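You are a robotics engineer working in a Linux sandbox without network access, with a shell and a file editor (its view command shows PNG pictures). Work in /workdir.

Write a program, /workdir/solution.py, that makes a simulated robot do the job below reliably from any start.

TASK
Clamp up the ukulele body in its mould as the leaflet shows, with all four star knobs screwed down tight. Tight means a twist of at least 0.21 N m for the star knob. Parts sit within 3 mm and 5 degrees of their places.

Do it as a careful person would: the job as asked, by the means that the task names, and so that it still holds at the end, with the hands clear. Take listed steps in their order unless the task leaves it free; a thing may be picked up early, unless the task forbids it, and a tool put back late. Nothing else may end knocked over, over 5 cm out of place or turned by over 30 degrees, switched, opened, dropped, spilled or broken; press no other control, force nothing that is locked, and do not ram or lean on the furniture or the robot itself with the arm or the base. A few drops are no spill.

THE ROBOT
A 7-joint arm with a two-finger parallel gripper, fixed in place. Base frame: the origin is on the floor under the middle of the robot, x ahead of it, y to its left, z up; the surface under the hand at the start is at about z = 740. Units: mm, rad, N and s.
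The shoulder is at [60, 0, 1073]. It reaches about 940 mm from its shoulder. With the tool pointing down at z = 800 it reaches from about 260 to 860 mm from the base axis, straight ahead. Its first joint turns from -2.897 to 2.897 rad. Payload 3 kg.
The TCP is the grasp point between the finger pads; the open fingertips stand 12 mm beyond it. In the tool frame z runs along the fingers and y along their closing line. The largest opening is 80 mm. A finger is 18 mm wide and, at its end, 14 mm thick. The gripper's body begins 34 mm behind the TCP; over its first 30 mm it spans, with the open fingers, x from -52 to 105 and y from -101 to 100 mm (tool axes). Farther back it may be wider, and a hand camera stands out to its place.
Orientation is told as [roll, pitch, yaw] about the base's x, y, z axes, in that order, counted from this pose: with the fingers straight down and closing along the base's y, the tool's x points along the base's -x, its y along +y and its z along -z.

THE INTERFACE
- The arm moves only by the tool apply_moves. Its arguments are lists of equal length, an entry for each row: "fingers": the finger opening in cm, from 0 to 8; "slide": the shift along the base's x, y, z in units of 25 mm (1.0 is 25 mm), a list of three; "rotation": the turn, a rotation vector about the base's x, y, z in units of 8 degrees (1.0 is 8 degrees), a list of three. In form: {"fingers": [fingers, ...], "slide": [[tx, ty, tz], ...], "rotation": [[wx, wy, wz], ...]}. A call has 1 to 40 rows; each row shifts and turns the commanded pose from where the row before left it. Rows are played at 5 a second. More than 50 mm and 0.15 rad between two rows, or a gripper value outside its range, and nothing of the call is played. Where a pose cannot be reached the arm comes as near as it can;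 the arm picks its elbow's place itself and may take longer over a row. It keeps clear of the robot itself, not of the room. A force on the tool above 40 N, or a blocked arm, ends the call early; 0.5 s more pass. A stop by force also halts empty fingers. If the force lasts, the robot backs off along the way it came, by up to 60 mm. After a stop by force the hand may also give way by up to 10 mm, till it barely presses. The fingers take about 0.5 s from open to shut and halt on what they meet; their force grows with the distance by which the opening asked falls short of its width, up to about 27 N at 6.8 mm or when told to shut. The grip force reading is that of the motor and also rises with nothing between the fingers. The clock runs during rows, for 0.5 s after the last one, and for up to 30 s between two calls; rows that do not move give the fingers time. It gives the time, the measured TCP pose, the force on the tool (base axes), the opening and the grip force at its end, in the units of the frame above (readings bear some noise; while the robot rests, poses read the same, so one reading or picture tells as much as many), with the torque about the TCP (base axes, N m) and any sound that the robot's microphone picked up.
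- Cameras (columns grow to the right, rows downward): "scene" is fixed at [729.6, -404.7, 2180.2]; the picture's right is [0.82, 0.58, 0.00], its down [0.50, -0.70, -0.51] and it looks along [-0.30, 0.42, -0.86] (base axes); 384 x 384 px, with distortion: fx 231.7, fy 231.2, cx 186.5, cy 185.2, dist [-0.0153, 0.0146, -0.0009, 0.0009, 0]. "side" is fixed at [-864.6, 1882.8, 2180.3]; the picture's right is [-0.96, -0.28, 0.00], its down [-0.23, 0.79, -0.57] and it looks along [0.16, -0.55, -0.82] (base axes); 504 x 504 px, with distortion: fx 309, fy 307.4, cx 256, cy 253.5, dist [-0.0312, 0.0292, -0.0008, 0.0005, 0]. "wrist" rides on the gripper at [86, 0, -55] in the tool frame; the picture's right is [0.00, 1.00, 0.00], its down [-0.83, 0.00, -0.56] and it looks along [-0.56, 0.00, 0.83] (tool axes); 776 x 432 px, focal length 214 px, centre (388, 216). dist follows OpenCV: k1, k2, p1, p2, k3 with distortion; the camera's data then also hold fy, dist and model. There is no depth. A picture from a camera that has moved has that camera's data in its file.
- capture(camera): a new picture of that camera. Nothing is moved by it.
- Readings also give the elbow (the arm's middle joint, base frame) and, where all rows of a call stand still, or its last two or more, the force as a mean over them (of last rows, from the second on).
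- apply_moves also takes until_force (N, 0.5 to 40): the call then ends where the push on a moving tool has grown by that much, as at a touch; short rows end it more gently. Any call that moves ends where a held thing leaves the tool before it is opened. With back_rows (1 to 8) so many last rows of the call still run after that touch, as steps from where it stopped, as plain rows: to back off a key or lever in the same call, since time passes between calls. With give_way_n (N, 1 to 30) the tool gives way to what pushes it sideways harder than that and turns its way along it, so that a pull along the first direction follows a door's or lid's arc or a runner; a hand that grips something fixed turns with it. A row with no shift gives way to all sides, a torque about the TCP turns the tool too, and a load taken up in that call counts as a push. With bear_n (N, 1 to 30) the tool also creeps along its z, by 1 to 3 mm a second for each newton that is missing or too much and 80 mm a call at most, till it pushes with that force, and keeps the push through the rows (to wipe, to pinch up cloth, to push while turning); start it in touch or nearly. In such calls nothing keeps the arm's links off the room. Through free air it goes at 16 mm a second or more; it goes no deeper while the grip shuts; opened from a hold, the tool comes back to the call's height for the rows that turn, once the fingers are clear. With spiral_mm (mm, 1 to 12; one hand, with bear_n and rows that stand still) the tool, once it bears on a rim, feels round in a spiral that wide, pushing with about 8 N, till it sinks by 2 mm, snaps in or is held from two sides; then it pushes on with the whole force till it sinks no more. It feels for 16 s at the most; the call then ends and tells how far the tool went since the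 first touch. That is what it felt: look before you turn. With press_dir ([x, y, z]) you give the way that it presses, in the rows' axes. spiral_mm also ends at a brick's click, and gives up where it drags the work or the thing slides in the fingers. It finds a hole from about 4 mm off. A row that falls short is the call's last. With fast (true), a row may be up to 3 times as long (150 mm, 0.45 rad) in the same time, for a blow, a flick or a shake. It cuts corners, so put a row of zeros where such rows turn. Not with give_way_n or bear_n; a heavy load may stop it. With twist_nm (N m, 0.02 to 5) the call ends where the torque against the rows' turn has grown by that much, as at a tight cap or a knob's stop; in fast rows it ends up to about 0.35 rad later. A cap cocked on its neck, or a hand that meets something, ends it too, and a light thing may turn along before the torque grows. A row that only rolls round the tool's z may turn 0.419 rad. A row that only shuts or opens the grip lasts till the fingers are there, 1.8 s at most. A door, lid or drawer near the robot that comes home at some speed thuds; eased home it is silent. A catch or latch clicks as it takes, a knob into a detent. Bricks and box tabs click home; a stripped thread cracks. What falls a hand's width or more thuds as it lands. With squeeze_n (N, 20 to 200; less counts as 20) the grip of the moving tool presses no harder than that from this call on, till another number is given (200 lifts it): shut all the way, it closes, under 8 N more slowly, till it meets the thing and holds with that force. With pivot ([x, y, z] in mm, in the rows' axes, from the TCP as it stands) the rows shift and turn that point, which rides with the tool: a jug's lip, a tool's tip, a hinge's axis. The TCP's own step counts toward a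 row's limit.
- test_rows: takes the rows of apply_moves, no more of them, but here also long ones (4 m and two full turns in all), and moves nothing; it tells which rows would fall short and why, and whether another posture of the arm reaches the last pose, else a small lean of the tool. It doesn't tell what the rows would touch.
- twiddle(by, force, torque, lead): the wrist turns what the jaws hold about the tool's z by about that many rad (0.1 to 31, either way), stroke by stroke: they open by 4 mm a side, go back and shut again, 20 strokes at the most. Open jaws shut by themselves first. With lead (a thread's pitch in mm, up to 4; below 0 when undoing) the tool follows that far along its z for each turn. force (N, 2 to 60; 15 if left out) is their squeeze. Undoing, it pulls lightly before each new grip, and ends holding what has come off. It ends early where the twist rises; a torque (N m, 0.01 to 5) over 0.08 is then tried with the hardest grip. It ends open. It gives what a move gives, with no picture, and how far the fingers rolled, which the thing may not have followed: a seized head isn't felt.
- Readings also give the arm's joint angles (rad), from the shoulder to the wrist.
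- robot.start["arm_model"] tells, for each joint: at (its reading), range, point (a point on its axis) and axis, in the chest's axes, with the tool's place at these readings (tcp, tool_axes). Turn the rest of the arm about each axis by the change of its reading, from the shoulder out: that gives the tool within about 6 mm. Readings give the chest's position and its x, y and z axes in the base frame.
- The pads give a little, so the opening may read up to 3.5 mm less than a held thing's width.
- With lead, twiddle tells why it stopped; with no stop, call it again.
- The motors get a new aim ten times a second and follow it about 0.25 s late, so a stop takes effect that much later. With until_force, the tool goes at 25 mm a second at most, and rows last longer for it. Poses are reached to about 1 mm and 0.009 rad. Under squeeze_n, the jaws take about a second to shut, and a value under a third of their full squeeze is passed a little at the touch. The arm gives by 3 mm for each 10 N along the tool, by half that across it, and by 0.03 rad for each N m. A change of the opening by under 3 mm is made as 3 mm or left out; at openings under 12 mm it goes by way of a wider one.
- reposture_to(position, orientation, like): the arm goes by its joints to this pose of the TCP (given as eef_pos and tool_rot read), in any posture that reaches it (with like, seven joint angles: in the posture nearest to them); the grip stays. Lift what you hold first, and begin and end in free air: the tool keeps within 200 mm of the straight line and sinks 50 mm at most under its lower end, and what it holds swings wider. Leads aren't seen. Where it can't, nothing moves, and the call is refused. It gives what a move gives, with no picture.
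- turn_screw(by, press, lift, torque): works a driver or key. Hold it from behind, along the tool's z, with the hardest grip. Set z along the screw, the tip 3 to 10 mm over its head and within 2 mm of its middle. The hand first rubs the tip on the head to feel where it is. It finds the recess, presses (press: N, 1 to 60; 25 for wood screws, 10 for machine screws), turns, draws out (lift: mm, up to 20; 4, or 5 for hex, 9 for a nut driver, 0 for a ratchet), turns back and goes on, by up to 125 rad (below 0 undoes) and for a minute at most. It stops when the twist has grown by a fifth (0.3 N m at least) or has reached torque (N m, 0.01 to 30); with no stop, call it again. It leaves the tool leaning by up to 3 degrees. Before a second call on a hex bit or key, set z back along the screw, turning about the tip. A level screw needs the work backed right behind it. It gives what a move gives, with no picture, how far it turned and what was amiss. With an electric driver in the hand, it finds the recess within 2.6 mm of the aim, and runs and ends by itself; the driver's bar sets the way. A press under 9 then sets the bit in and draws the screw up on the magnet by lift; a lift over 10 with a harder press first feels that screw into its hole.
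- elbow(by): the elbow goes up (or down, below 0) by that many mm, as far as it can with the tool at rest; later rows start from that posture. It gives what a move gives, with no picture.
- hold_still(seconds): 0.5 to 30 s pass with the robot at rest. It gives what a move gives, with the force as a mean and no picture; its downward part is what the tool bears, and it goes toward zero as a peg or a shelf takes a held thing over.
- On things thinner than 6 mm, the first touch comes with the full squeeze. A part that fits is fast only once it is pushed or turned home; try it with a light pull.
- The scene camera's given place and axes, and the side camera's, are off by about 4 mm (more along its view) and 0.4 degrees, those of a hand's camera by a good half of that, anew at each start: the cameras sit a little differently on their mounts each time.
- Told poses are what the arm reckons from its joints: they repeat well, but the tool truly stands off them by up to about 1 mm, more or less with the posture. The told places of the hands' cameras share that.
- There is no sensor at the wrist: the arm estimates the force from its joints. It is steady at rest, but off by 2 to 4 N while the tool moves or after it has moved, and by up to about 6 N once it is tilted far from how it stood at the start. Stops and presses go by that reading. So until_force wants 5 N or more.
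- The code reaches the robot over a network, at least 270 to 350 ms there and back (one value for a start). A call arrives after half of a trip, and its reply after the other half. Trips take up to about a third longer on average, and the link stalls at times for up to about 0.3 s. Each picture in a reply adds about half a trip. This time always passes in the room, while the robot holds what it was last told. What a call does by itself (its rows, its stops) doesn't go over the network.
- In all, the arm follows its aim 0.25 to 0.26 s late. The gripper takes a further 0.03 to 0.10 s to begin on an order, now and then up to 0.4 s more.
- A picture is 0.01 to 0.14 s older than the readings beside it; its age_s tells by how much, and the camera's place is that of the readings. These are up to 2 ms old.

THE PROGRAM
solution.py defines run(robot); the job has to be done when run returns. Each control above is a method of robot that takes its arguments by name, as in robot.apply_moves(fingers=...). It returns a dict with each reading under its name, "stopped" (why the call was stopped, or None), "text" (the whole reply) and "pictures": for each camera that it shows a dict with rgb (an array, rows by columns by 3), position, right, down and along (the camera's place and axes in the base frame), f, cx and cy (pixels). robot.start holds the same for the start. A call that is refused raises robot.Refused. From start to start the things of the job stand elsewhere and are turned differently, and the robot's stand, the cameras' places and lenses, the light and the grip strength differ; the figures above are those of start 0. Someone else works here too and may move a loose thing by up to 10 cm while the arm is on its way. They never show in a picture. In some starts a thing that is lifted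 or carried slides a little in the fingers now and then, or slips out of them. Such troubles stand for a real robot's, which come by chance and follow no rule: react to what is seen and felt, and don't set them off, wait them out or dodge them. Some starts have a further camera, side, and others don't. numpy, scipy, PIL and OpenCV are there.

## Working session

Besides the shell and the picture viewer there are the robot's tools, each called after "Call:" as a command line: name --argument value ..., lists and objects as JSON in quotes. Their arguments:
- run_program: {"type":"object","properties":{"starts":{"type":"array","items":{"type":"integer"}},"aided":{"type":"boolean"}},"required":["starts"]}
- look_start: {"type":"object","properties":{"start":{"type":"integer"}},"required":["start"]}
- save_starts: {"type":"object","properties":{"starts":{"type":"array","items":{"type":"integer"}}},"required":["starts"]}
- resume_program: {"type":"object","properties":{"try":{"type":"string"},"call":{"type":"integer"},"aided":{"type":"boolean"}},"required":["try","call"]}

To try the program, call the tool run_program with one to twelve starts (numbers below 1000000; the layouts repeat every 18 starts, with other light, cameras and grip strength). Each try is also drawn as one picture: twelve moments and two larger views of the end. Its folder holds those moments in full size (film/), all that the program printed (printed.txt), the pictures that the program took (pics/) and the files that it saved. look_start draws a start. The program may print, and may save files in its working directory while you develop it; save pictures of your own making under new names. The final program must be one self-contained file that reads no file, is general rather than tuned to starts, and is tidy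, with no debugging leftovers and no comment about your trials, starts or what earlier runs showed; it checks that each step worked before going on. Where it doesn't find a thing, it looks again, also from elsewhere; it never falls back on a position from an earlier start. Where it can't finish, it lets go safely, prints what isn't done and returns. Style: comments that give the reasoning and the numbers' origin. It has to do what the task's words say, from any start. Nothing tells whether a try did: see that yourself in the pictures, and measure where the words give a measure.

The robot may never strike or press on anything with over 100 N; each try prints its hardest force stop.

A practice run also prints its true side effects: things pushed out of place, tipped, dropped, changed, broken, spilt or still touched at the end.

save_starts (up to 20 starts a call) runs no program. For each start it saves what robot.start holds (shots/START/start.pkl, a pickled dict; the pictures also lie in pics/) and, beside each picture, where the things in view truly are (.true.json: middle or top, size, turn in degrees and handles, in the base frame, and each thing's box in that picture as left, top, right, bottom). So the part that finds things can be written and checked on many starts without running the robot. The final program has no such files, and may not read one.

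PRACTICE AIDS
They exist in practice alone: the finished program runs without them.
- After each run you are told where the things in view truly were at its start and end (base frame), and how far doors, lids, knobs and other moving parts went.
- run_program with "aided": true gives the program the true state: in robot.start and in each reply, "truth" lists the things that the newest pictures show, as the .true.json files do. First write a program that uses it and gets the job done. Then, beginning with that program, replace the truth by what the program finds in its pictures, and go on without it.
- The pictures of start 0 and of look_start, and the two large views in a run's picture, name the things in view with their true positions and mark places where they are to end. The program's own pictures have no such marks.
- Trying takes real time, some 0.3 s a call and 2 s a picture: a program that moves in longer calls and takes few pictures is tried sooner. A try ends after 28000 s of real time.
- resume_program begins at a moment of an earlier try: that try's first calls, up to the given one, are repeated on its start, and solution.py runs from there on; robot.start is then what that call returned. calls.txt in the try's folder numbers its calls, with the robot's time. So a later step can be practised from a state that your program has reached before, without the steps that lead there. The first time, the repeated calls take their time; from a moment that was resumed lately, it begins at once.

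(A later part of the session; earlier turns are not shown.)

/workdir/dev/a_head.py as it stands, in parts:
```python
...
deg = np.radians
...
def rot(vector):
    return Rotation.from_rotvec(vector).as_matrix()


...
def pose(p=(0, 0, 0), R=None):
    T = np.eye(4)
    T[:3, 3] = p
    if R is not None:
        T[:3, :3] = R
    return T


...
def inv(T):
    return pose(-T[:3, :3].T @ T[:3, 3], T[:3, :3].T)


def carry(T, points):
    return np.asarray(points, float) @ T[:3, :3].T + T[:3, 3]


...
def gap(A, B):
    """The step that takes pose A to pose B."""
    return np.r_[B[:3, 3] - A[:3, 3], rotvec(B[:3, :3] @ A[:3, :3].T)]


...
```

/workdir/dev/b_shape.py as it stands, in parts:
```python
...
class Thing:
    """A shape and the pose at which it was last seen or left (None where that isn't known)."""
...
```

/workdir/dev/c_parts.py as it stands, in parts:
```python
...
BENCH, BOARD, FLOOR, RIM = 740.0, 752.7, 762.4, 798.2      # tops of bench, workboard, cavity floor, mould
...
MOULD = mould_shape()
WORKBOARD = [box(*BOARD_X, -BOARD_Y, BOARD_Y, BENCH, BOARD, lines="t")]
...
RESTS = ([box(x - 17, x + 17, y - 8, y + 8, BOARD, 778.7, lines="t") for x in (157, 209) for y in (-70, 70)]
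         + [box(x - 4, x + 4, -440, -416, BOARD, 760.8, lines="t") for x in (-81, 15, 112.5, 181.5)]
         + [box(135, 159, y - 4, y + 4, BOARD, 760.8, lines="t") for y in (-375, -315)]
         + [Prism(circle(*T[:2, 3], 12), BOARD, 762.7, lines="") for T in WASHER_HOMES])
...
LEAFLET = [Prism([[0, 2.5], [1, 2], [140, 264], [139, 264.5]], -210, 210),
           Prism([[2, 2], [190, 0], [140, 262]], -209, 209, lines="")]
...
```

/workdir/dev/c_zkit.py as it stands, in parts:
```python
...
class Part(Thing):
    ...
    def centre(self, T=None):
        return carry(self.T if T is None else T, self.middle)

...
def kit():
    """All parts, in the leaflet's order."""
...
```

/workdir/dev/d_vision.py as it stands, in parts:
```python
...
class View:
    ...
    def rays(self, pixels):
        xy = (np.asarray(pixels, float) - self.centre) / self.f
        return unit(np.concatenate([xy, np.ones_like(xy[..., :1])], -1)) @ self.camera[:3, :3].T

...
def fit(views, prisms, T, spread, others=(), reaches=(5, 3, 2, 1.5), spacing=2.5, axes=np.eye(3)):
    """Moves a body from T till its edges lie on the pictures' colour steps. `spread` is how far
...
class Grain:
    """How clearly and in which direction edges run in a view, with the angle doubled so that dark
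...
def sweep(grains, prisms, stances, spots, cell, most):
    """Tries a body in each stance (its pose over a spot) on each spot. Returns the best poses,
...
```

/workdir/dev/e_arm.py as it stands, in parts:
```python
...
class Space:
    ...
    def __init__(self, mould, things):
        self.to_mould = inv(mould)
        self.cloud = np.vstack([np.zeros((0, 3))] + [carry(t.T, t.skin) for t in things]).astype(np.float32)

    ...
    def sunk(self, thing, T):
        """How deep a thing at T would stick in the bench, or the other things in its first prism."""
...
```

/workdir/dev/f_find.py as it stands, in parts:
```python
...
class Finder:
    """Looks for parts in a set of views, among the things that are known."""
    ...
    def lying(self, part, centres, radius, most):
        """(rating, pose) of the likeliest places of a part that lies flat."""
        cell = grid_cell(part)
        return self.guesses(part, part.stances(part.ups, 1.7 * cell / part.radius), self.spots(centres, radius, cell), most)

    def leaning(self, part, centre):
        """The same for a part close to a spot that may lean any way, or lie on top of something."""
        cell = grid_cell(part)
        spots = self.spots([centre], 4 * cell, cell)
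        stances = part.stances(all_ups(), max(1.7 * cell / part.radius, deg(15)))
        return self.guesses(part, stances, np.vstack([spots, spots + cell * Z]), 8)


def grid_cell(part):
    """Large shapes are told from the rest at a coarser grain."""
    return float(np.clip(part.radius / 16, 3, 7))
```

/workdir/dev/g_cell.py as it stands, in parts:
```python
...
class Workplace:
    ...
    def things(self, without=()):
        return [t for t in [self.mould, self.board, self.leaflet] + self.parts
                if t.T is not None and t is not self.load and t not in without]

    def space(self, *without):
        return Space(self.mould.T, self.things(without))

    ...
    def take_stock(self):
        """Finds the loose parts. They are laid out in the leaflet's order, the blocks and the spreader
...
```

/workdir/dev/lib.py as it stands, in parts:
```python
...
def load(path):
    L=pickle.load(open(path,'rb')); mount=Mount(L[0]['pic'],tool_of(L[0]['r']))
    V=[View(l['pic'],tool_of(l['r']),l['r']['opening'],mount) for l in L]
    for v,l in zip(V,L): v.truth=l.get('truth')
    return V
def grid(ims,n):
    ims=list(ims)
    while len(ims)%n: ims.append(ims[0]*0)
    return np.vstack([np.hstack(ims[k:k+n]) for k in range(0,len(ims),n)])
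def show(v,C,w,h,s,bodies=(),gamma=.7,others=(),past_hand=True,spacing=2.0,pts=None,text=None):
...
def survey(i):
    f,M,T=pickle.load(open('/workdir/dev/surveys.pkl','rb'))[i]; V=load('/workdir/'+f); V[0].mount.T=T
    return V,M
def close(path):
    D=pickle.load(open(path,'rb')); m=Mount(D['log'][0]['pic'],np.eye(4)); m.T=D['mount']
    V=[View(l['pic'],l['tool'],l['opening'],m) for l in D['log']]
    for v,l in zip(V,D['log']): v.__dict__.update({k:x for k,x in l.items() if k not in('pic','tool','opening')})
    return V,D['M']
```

View /workdir/v/a.png

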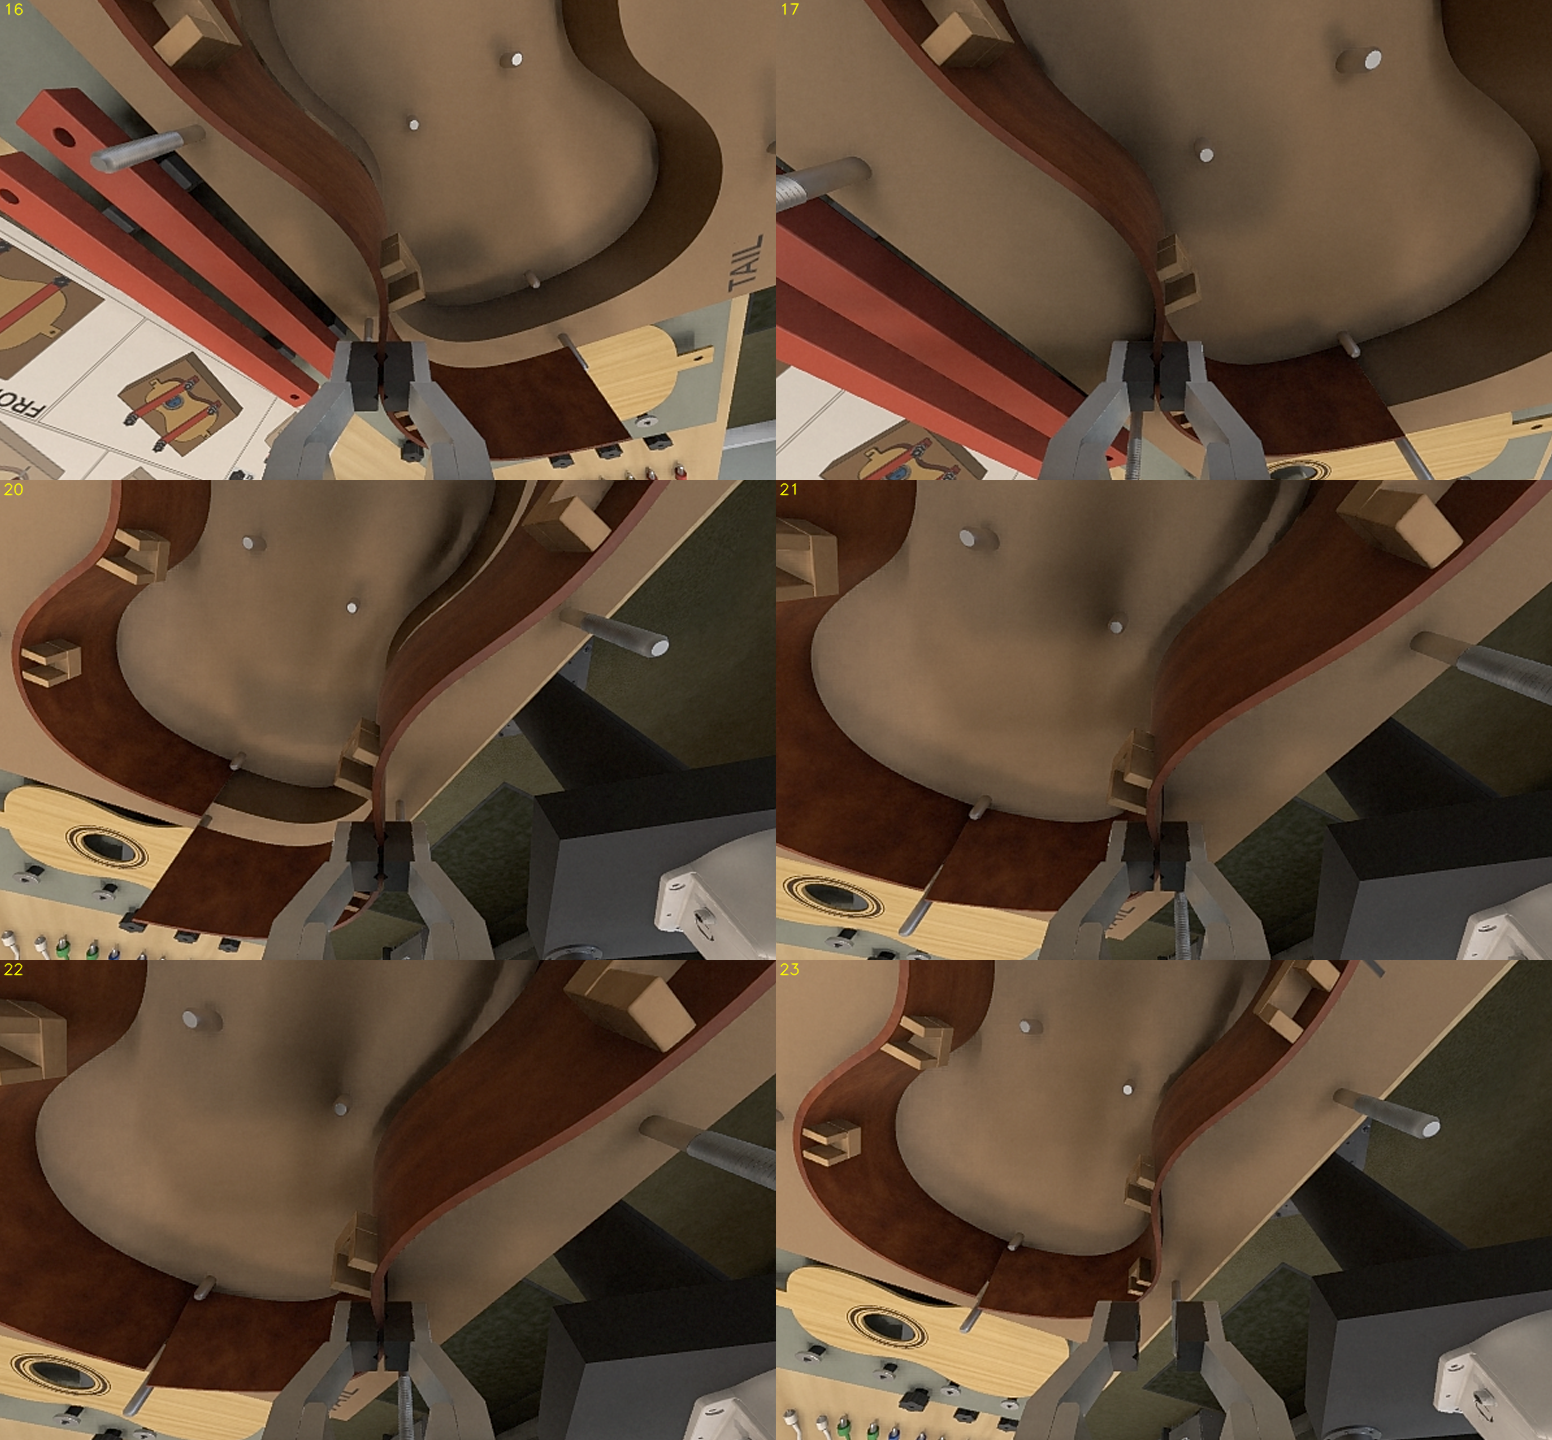

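```bash
cd /workdir; tail -8 runs/017_start12/calls.txt | cut -c1-420; ls runs/017_start12/film runs/017_start12/pics | tr '\n' ' '; python3 - <<'EOF'
import cv2,glob,numpy as np
f=sorted(glob.glob('/workdir/runs/017_start12/pics/*wrist.png'))[-4:]; print(f)
im=[cv2.imread(x) for x in f]; cv2.imwrite('/workdir/v/a.png',np.vstack([np.hstack(im[:2]),np.hstack(im[2:])]))
EOF
```

```text
45 147.2 s apply_moves
46 148.5 s hold_still
47 148.8 s capture
48 150.8 s apply_moves
49 152.4 s apply_moves
50 153.7 s apply_moves
51 155.8 s apply_moves
52 157.8 s apply_moves
runs/017_start12/film: 00_0s.png 01_9s.png 02_20s.png 03_26s.png 04_43s.png 05_50s.png 06_61s.png 07_66s.png 08_111s.png 09_118s.png 10_156s.png 11_158s.png  runs/017_start12/pics: 000_scene.json 000_scene.png 000_side.json 000_side.png 000_wrist.json 000_wrist.png 004_wrist.json 004_wrist.png 008_wrist.json 008_wrist.png 012_wrist.json 012_wrist.png 016_wrist.json 016_wrist.png 021_wrist.json 021_wrist.png 025_wrist.json 025_wrist.png 029_wrist.json 029_wrist.png 033_wrist.json 033_wrist.png 037_wrist.json 037_wrist.png 041_wrist.json 041_wrist.png 046_wrist.json 046_wrist.png 050_wrist.json 050_wrist.png 054_wrist.json 054_wrist.png 057_wrist.json 057_wrist.png 061_wrist.json 061_wrist.png ['/workdir/runs/017_start12/pics/050_wrist.png', '/workdir/runs/017_start12/pics/054_wrist.png', '/workdir/runs/017_start12/pics/057_wrist.png', '/workdir/runs/017_start12/pics/061_wrist.png']
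```

View /workdir/runs/017_start12/film.png

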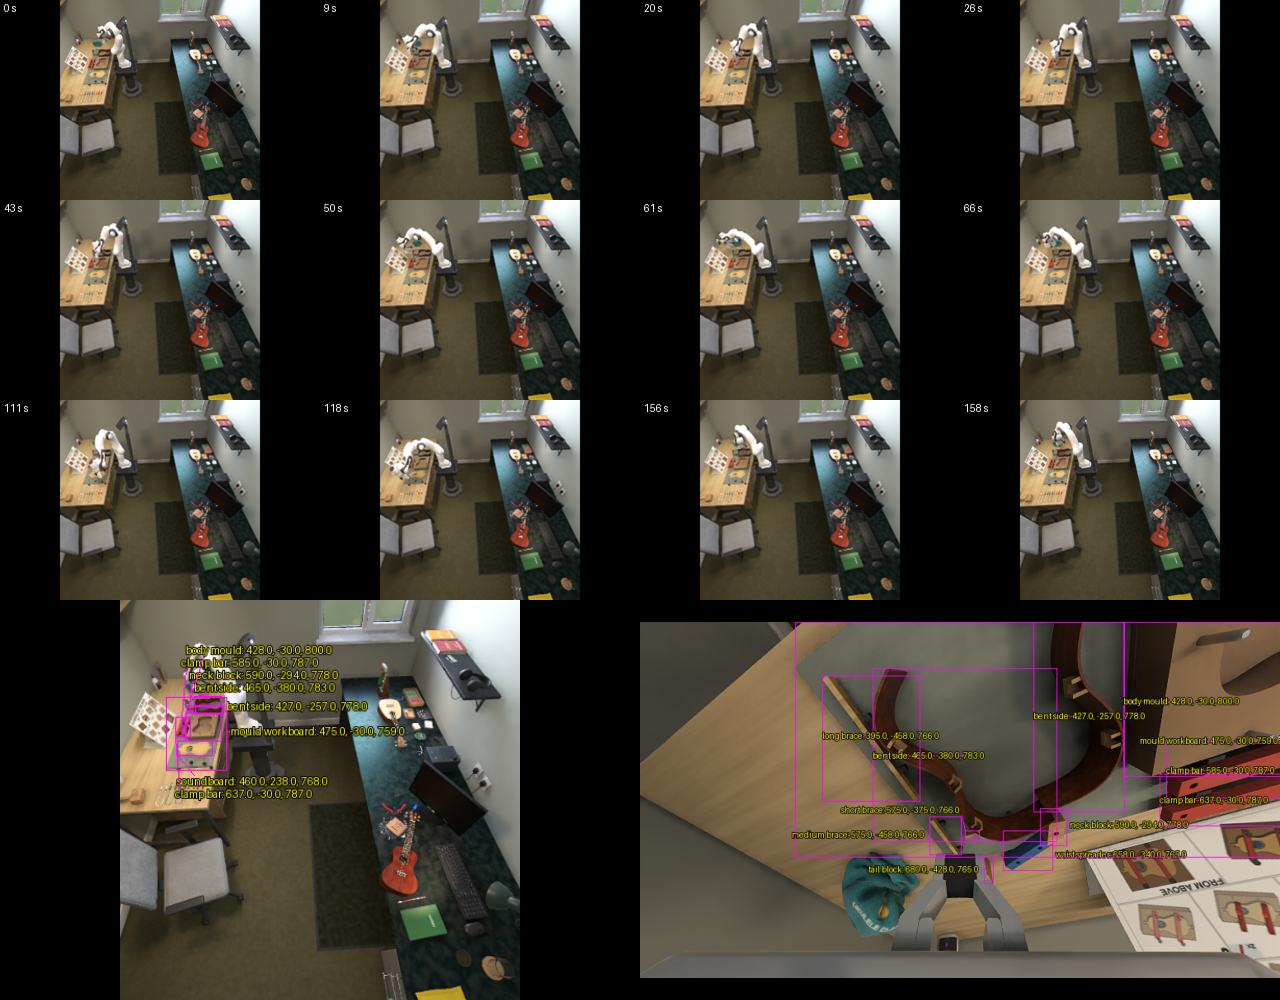

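```bash
cd /workdir; cat > dev/t16.py <<'EOF'
exec(open('/workdir/dev/lib.py').read())
import time
V,M=close('runs/017_start6/close.pkl'); K=kit(); ims=[]
for i,k in ((16,0),(17,0),(21,1),(23,1)):
    v=V[i-1]; p=K[k]; H=V[15 if k==0 else 19].parts[k][1]; tool=V[21].tool if i==23 else v.tool; t=time.time()
    g=Grain(v,[(MOULD,M)])
    st=[pose(R=tool[:3,:3]@rot(Y*deg(a)))@H for a in range(-30,31,2)]
    sp=carry(tool,[(x,0,z) for x in range(-8,9,2) for z in range(-6,13,2)])
    c=sweep([g],p.shape,st,sp,2,3)
    r=[fit([v],p.shape,T,(2,.4,2,.03,.06,.03),[(MOULD,M)],reaches=(6,4,2.5,1.5),spacing=1.5,axes=tool[:3,:3]) for T in c]
    for T,sh in r: print(i,round(sh,2),gap(H,inv(tool)@T)*DEG, (inv(tool)@T@inv(H))[:3,3],round(time.time()-t,1))
    T=max(r,key=lambda x:x[1])[0]
    ims.append(show(v,v.eye+100*v.rays(np.array([388,200.])),776,480,1.2,[(p.shape,T)],others=[(MOULD,M)],spacing=3))
cv2.imwrite('v/a.png',grid(ims,2))
EOF
python3 dev/t16.py
```

```text
16 0.93 [-0.64  0.52  2.92  0.01 -2.08  0.55] [0.84 0.02 0.99] 0.3
16 0.63 [-1.97  0.58  8.45 -0.78 -4.15  0.25] [ 0.28 -0.03  5.31] 0.3
16 0.49 [-2.63 -0.41 -2.46  0.86  0.79 -0.47] [-3.41  0.43 -2.46] 0.3
17 0.89 [-0.18  0.74  1.29 -0.14 -0.49  0.72] [0.69 0.01 0.96] 0.3
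17 0.9 [ 0.02  0.75  1.01 -0.12 -0.42  0.78] [ 0.9  -0.03  0.72] 0.3
17 0.49 [-4.19  0.25 10.92 -0.57 -5.57 -0.22] [-1.58  0.17  6.3 ] 0.3
21 0.91 [  2.29  -0.43 -10.18  -0.07  10.27  -0.73] [-0.93  0.26 -0.26] 0.3
21 0.53 [  9.12  -0.02 -17.06  -0.11  12.35  -0.88] [ 5.47  0.8  -5.09] 0.3
21 0.56 [ 2.59  0.34 -3.54  0.77  7.23 -0.05] [-0.24  0.69  4.14] 0.3
23 0.91 [  2.09  -0.98 -13.39   1.79  11.81  -0.91] [-1.23  0.53 -0.29] 0.3
23 0.71 [  4.69  -0.35 -16.41   0.85  12.03  -0.63] [ 0.99  0.57 -3.9 ] 0.3
23 0.7 [ 2.17 -0.85 -8.36  2.16  9.65 -0.65] [-0.77  0.57  2.92] 0.3
```

View /workdir/v/a.png

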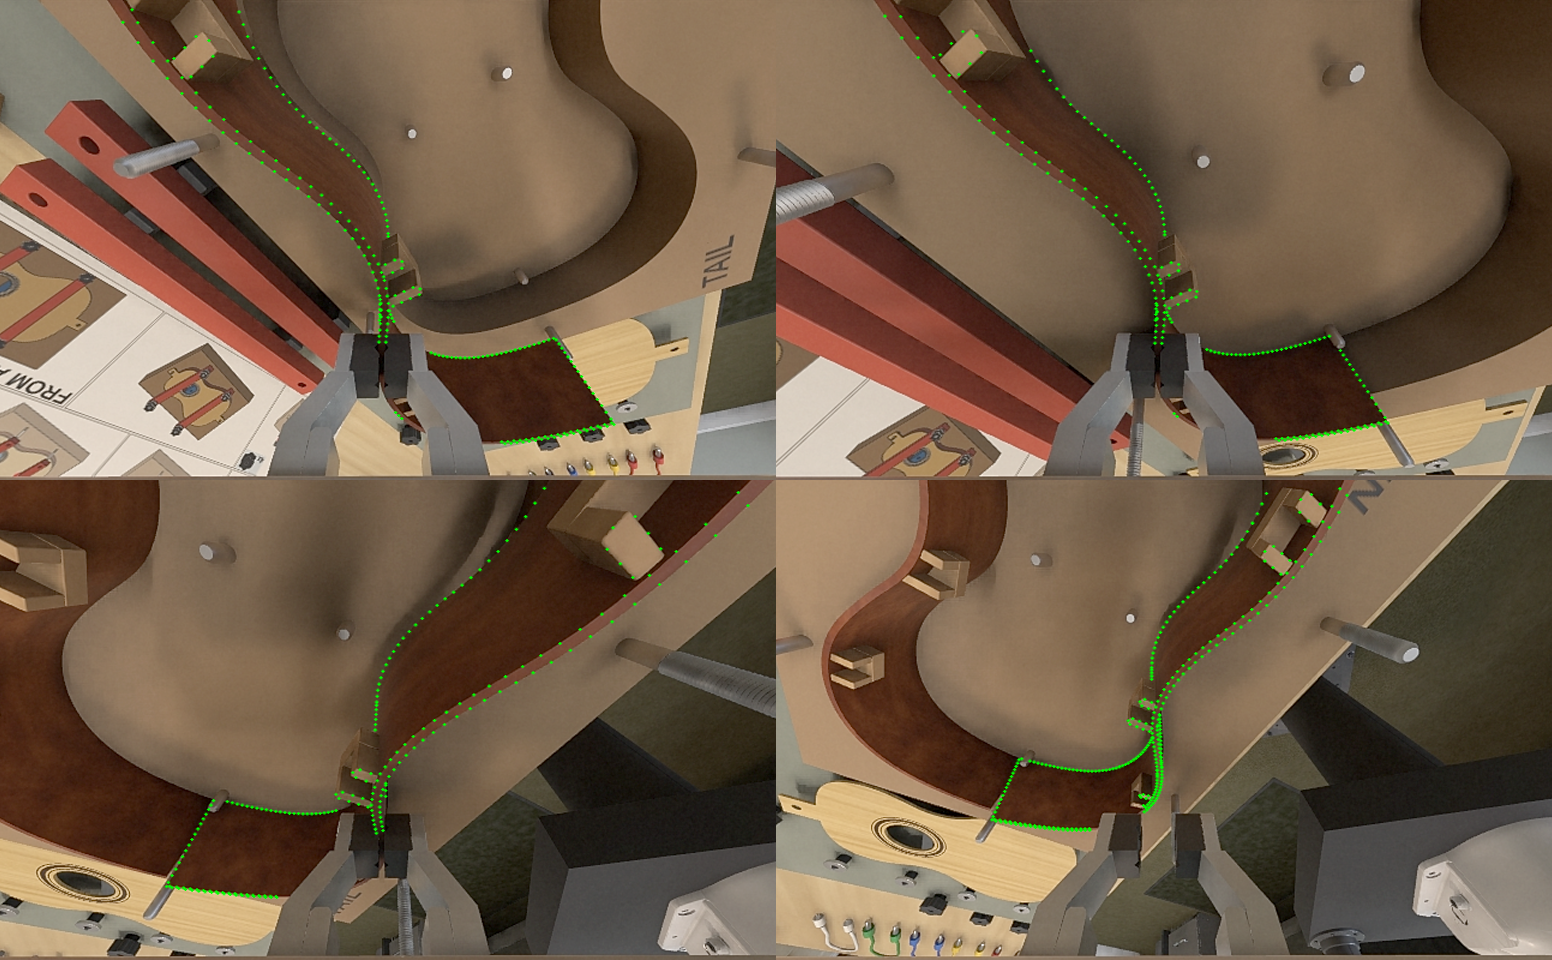

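```bash
cd /workdir; sed -i 's|return float(np.clip(part.radius / 16, 3, 7))|return float(np.clip(part.radius / 8, 4, 6.5))|' dev/f_find.py
cat > dev/t17.py <<'EOF'
exec(open('/workdir/dev/lib.py').read())
import time
cv2.setNumThreads(1)
ALL=pickle.load(open('dev/alltruth.pkl','rb')); LL=pickle.load(open('dev/leaflets.pkl','rb'))
class W(Workplace):
    def __init__(s,i):
        s.V,M=survey(i); s.mould=Thing('m',MOULD,M); s.board=Thing('b',WORKBOARD+RESTS,M); s.leaflet=Thing('l',LEAFLET,LL[i]); s.parts=kit(); s.load=None; s.arm=type('A',(),{})()
        for p in s.parts: p.T=None if p.home is None else M@p.home
        s.q=[s.V[k] for k in (7,8,9)]+[None]+[s.V[k] for k in (12,13,14)]+[None]
    def look_at(s,*a): return s.q.pop(0) if s.q else None
    def hunt(s,*a): pass
say=lambda *a:None
for i in map(int,sys.argv[1:]):
    w=W(i); t=time.time(); w.take_stock(); s=''
    for p in w.parts:
        if p.home is None:
            if p.T is None: s+=f' {p.name[:4]}:MISSING'; continue
            d=min([(np.linalg.norm(p.centre()-t_['centre']),t_['tilt']) for t_ in ALL[i] if t_['name']==p.name]+[(99,0)])
            s+=f" {p.name[:4]}:"+(f"{d[0]:.0f},t{np.degrees(np.arccos(np.clip(p.T[2,2],-1,1))):.0f}/{d[1]}" if d[0]<15 else f"?t{np.degrees(np.arccos(np.clip(p.T[2,2],-1,1))):.0f}")
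    print(i,s,f'{time.time()-t:.0f}s',flush=True)
    pickle.dump(dict(M=w.mould.T,leaflet=w.leaflet.T,parts=[p.T for p in w.parts]),open(f'v/stock{i}.pkl','wb'))
EOF
export OMP_NUM_THREADS=1 OPENBLAS_NUM_THREADS=1; time ( python3 dev/t17.py 0 1 2 3 4 5 6 7 8 > v/o1.txt & python3 dev/t17.py 9 10 11 12 13 14 15 16 17 > v/o2.txt; wait ); cat v/o1.txt v/o2.txt
```

```text
0  neck:2,t90/90 tail:5,t90/90 wais:1,t90/90 star:1,t0/0 star:1,t0/0 star:1,t90/90 star:1,t43/43 31s
1  neck:1,t0/0 tail:0,t90/90 wais:1,t0/0 star:1,t0/0 star:1,t17/18 star:1,t0/0 star:1,t90/90 46s
2  neck:1,t0/0 tail:1,t0/0 wais:1,t90/90 star:2,t0/0 star:1,t0/0 star:1,t0/0 star:1,t0/0 19s
3  neck:1,t0/0 tail:2,t90/90 wais:1,t0/0 star:2,t0/0 star:2,t0/0 star:?t2 star:MISSING 31s
4  neck:1,t0/0 tail:1,t0/0 wais:0,t180/0 star:1,t0/0 star:1,t0/0 star:1,t0/0 star:0,t53/54 30s
5  neck:1,t0/0 tail:5,t90/90 wais:2,t10/10 star:1,t0/0 star:0,t0/0 star:0,t0/0 star:MISSING 38s
6  neck:1,t0/0 tail:1,t0/0 wais:1,t0/0 star:1,t0/0 star:1,t0/0 star:1,t0/0 star:4,t1/0 39s
7  neck:1,t90/90 tail:3,t90/90 wais:2,t0/0 star:2,t0/0 star:1,t0/0 star:1,t0/0 star:0,t0/0 22s
8  neck:1,t0/0 tail:1,t0/0 wais:MISSING star:1,t180/180 star:0,t0/0 star:?t53 star:?t57 62s
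9  neck:1,t0/0 tail:1,t0/0 wais:1,t90/90 star:0,t0/0 star:1,t0/0 star:2,t0/0 star:1,t180/180 15s
10  neck:2,t0/0 tail:MISSING wais:2,t90/90 star:6,t57/55 star:6,t1/0 star:5,t1/0 star:5,t2/0 28s
11  neck:MISSING tail:1,t0/0 wais:1,t0/0 star:2,t0/0 star:0,t0/0 star:0,t0/0 star:1,t90/90 46s
12  neck:2,t0/0 tail:3,t180/0 wais:1,t0/0 star:2,t0/0 star:2,t0/0 star:2,t0/0 star:1,t0/0 27s
13  neck:1,t0/0 tail:2,t0/0 wais:2,t90/90 star:1,t0/0 star:1,t0/0 star:1,t88/90 star:2,t90/90 40s
14  neck:2,t0/0 tail:2,t90/90 wais:1,t0/0 star:2,t0/0 star:1,t0/0 star:1,t0/0 star:3,t1/0 16s
15  neck:1,t0/0 tail:1,t0/0 wais:1,t0/0 star:0,t0/0 star:1,t0/0 star:0,t0/0 star:2,t59/57 19s
16  neck:1,t0/0 tail:1,t180/0 wais:2,t0/0 star:1,t0/0 star:1,t0/0 star:1,t20/21 star:MISSING 56s
17  neck:1,t0/0 tail:1,t0/0 wais:0,t0/0 star:?t0 star:?t0 star:1,t90/90 star:MISSING 42s
real	5m18.205s
user	9m54.256s
sys	0m0.760s
```

```bash
cd /workdir; cat > dev/t18.py <<'EOF'
src=open('/workdir/dev/t17.py').read().split('for i in map')[0]; exec(src)
for i,k,vs in ((10,3,(7,8,9)),(11,2,(7,8,9)),(8,4,(7,8,9)),(5,18,(12,13,14)),(16,18,(12,13,14)),(17,18,(12,13,14))):
    w=W(i); D=pickle.load(open(f'v/stock{i}.pkl','rb'))
    for p,T in zip(w.parts,D['parts']): p.T=T
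    p=w.parts[k]; tr=[t for t in ALL[i] if t['name']==p.name and all(q.T is None or np.linalg.norm(q.centre()-t['centre'])>10 for q in w.parts)][0]
    f=Finder([w.V[j] for j in vs],w.things(),w.space()); M=w.mould.T
    cs=[carry(M,(x,y,BOARD)) for x,y in ([(220,-210),(220,-350)] if k<5 else [(-70,420),(140,440)])]
    g=f.lying(p,cs,135,8); print(i,p.name,carry(inv(M),tr['centre']),tr['tilt'],[(round(r,2),int(np.linalg.norm(p.centre(T)-tr['centre']))) for r,T in g])
    t=time.time(); g=f.leaning(p,np.array(tr['centre'])+[3,3,0]); print('   ',[(round(r,2),int(np.linalg.norm(p.centre(T)-tr['centre'])),round(f.space.sunk(p,T),1)) for r,T in g],time.time()-t)
EOF
python3 dev/t18.py | sed 's/np.float64//g; s/np.float32//g'
```

```text
10 tail block [ 272.37 -208.92  759.  ] 90 [((0.5), 77), ((0.48), 89), ((0.43), 111), ((0.35), 85), ((0.17), 102), ((0.02), 98), ((-0.15), 88), ((-0.19), 81)]
    [((0.94), 2, (0.0)), ((0.85), 2, (1.0)), ((0.7), 5, (1.1)), ((0.61), 20, (0.5)), ((0.51), 15, (0.0)), ((0.51), 12, (0.0)), ((0.45), 5, (7.4)), ((0.45), 12, (0.0))] 6.226549863815308
11 neck block [ 287.98 -228.75  764.  ] 90 [((0.14), 120), ((0.1), 120), ((0.06), 138), ((0.01), 51), ((-0.19), 76), ((-0.2), 99), ((-0.2), 99), ((-0.21), 87)]
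    [((0.82), 3, (4.4)), ((0.69), 5, (1.7)), ((0.68), 9, (0.0)), ((0.61), 12, (0.0)), ((0.59), 9, (2.6)), ((0.58), 14, (0.0)), ((0.56), 12, (1.5)), ((-0.1), 11, (15.6))] 6.477347373962402
8 waist spreader [ 265.13 -420.61  760.  ] 10 [((0.44), 26), ((0.43), 44), ((0.3), 44), ((0.21), 10), ((0.15), 7), ((0.14), 26), ((-0.34), 328), ((-0.46), 329)]
    [((0.67), 2, (1.5)), ((0.59), 6, (0.0)), ((0.59), 5, (0.0)), ((0.5), 4, (5.4)), ((0.4), 10, (0.0)), ((0.38), 20, (2.6)), ((0.34), 4, (8.0)), ((-0.29), 11, (15.1))] 6.121738910675049
5 star knob [-92.01 483.06 753.  ] 90 [((0.71), 7), ((0.62), 4), ((0.62), 3), ((0.47), 9), ((0.45), 7), ((0.45), 7), ((0.21), 153), ((0.06), 192)]
    [((0.67), 5, (0.0)), ((0.65), 6, (0.0)), ((0.64), 5, (0.0)), ((0.63), 1, (0.0)), ((0.62), 0, (0.0)), ((0.58), 5, (0.0)), ((0.56), 2, (0.0)), ((0.52), 5, (0.0))] 5.805792570114136
16 star knob [172.25 473.21 751.  ] 17 [((0.52), 3), ((0.49), 5), ((0.46), 7), ((0.44), 6), ((0.32), 34), ((0.03), 373), ((-0.03), 93), ((-0.06), 311)]
    [((0.88), 0, (0.6)), ((0.87), 0, (0.5)), ((0.87), 0, (0.5)), ((0.87), 0, (0.5)), ((0.64), 4, (1.9)), ((0.63), 4, (2.5)), ((0.51), 5, (3.9)), ((0.41), 6, (5.3))] 5.860159635543823
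17 star knob [ -5.25 470.56 753.  ] 90 [((0.69), 6), ((0.59), 7), ((0.53), 7), ((0.51), 5), ((0.15), 182), ((0.09), 126), ((0.07), 125), ((-0.08), 176)]
    [((0.67), 5, (0.0)), ((0.67), 5, (0.0)), ((0.65), 5, (0.0)), ((0.63), 5, (0.0)), ((0.6), 4, (0.0)), ((0.57), 5, (1.6)), ((0.57), 5, (2.2)), ((0.56), 4, (0.0))] 5.08846640586853
```

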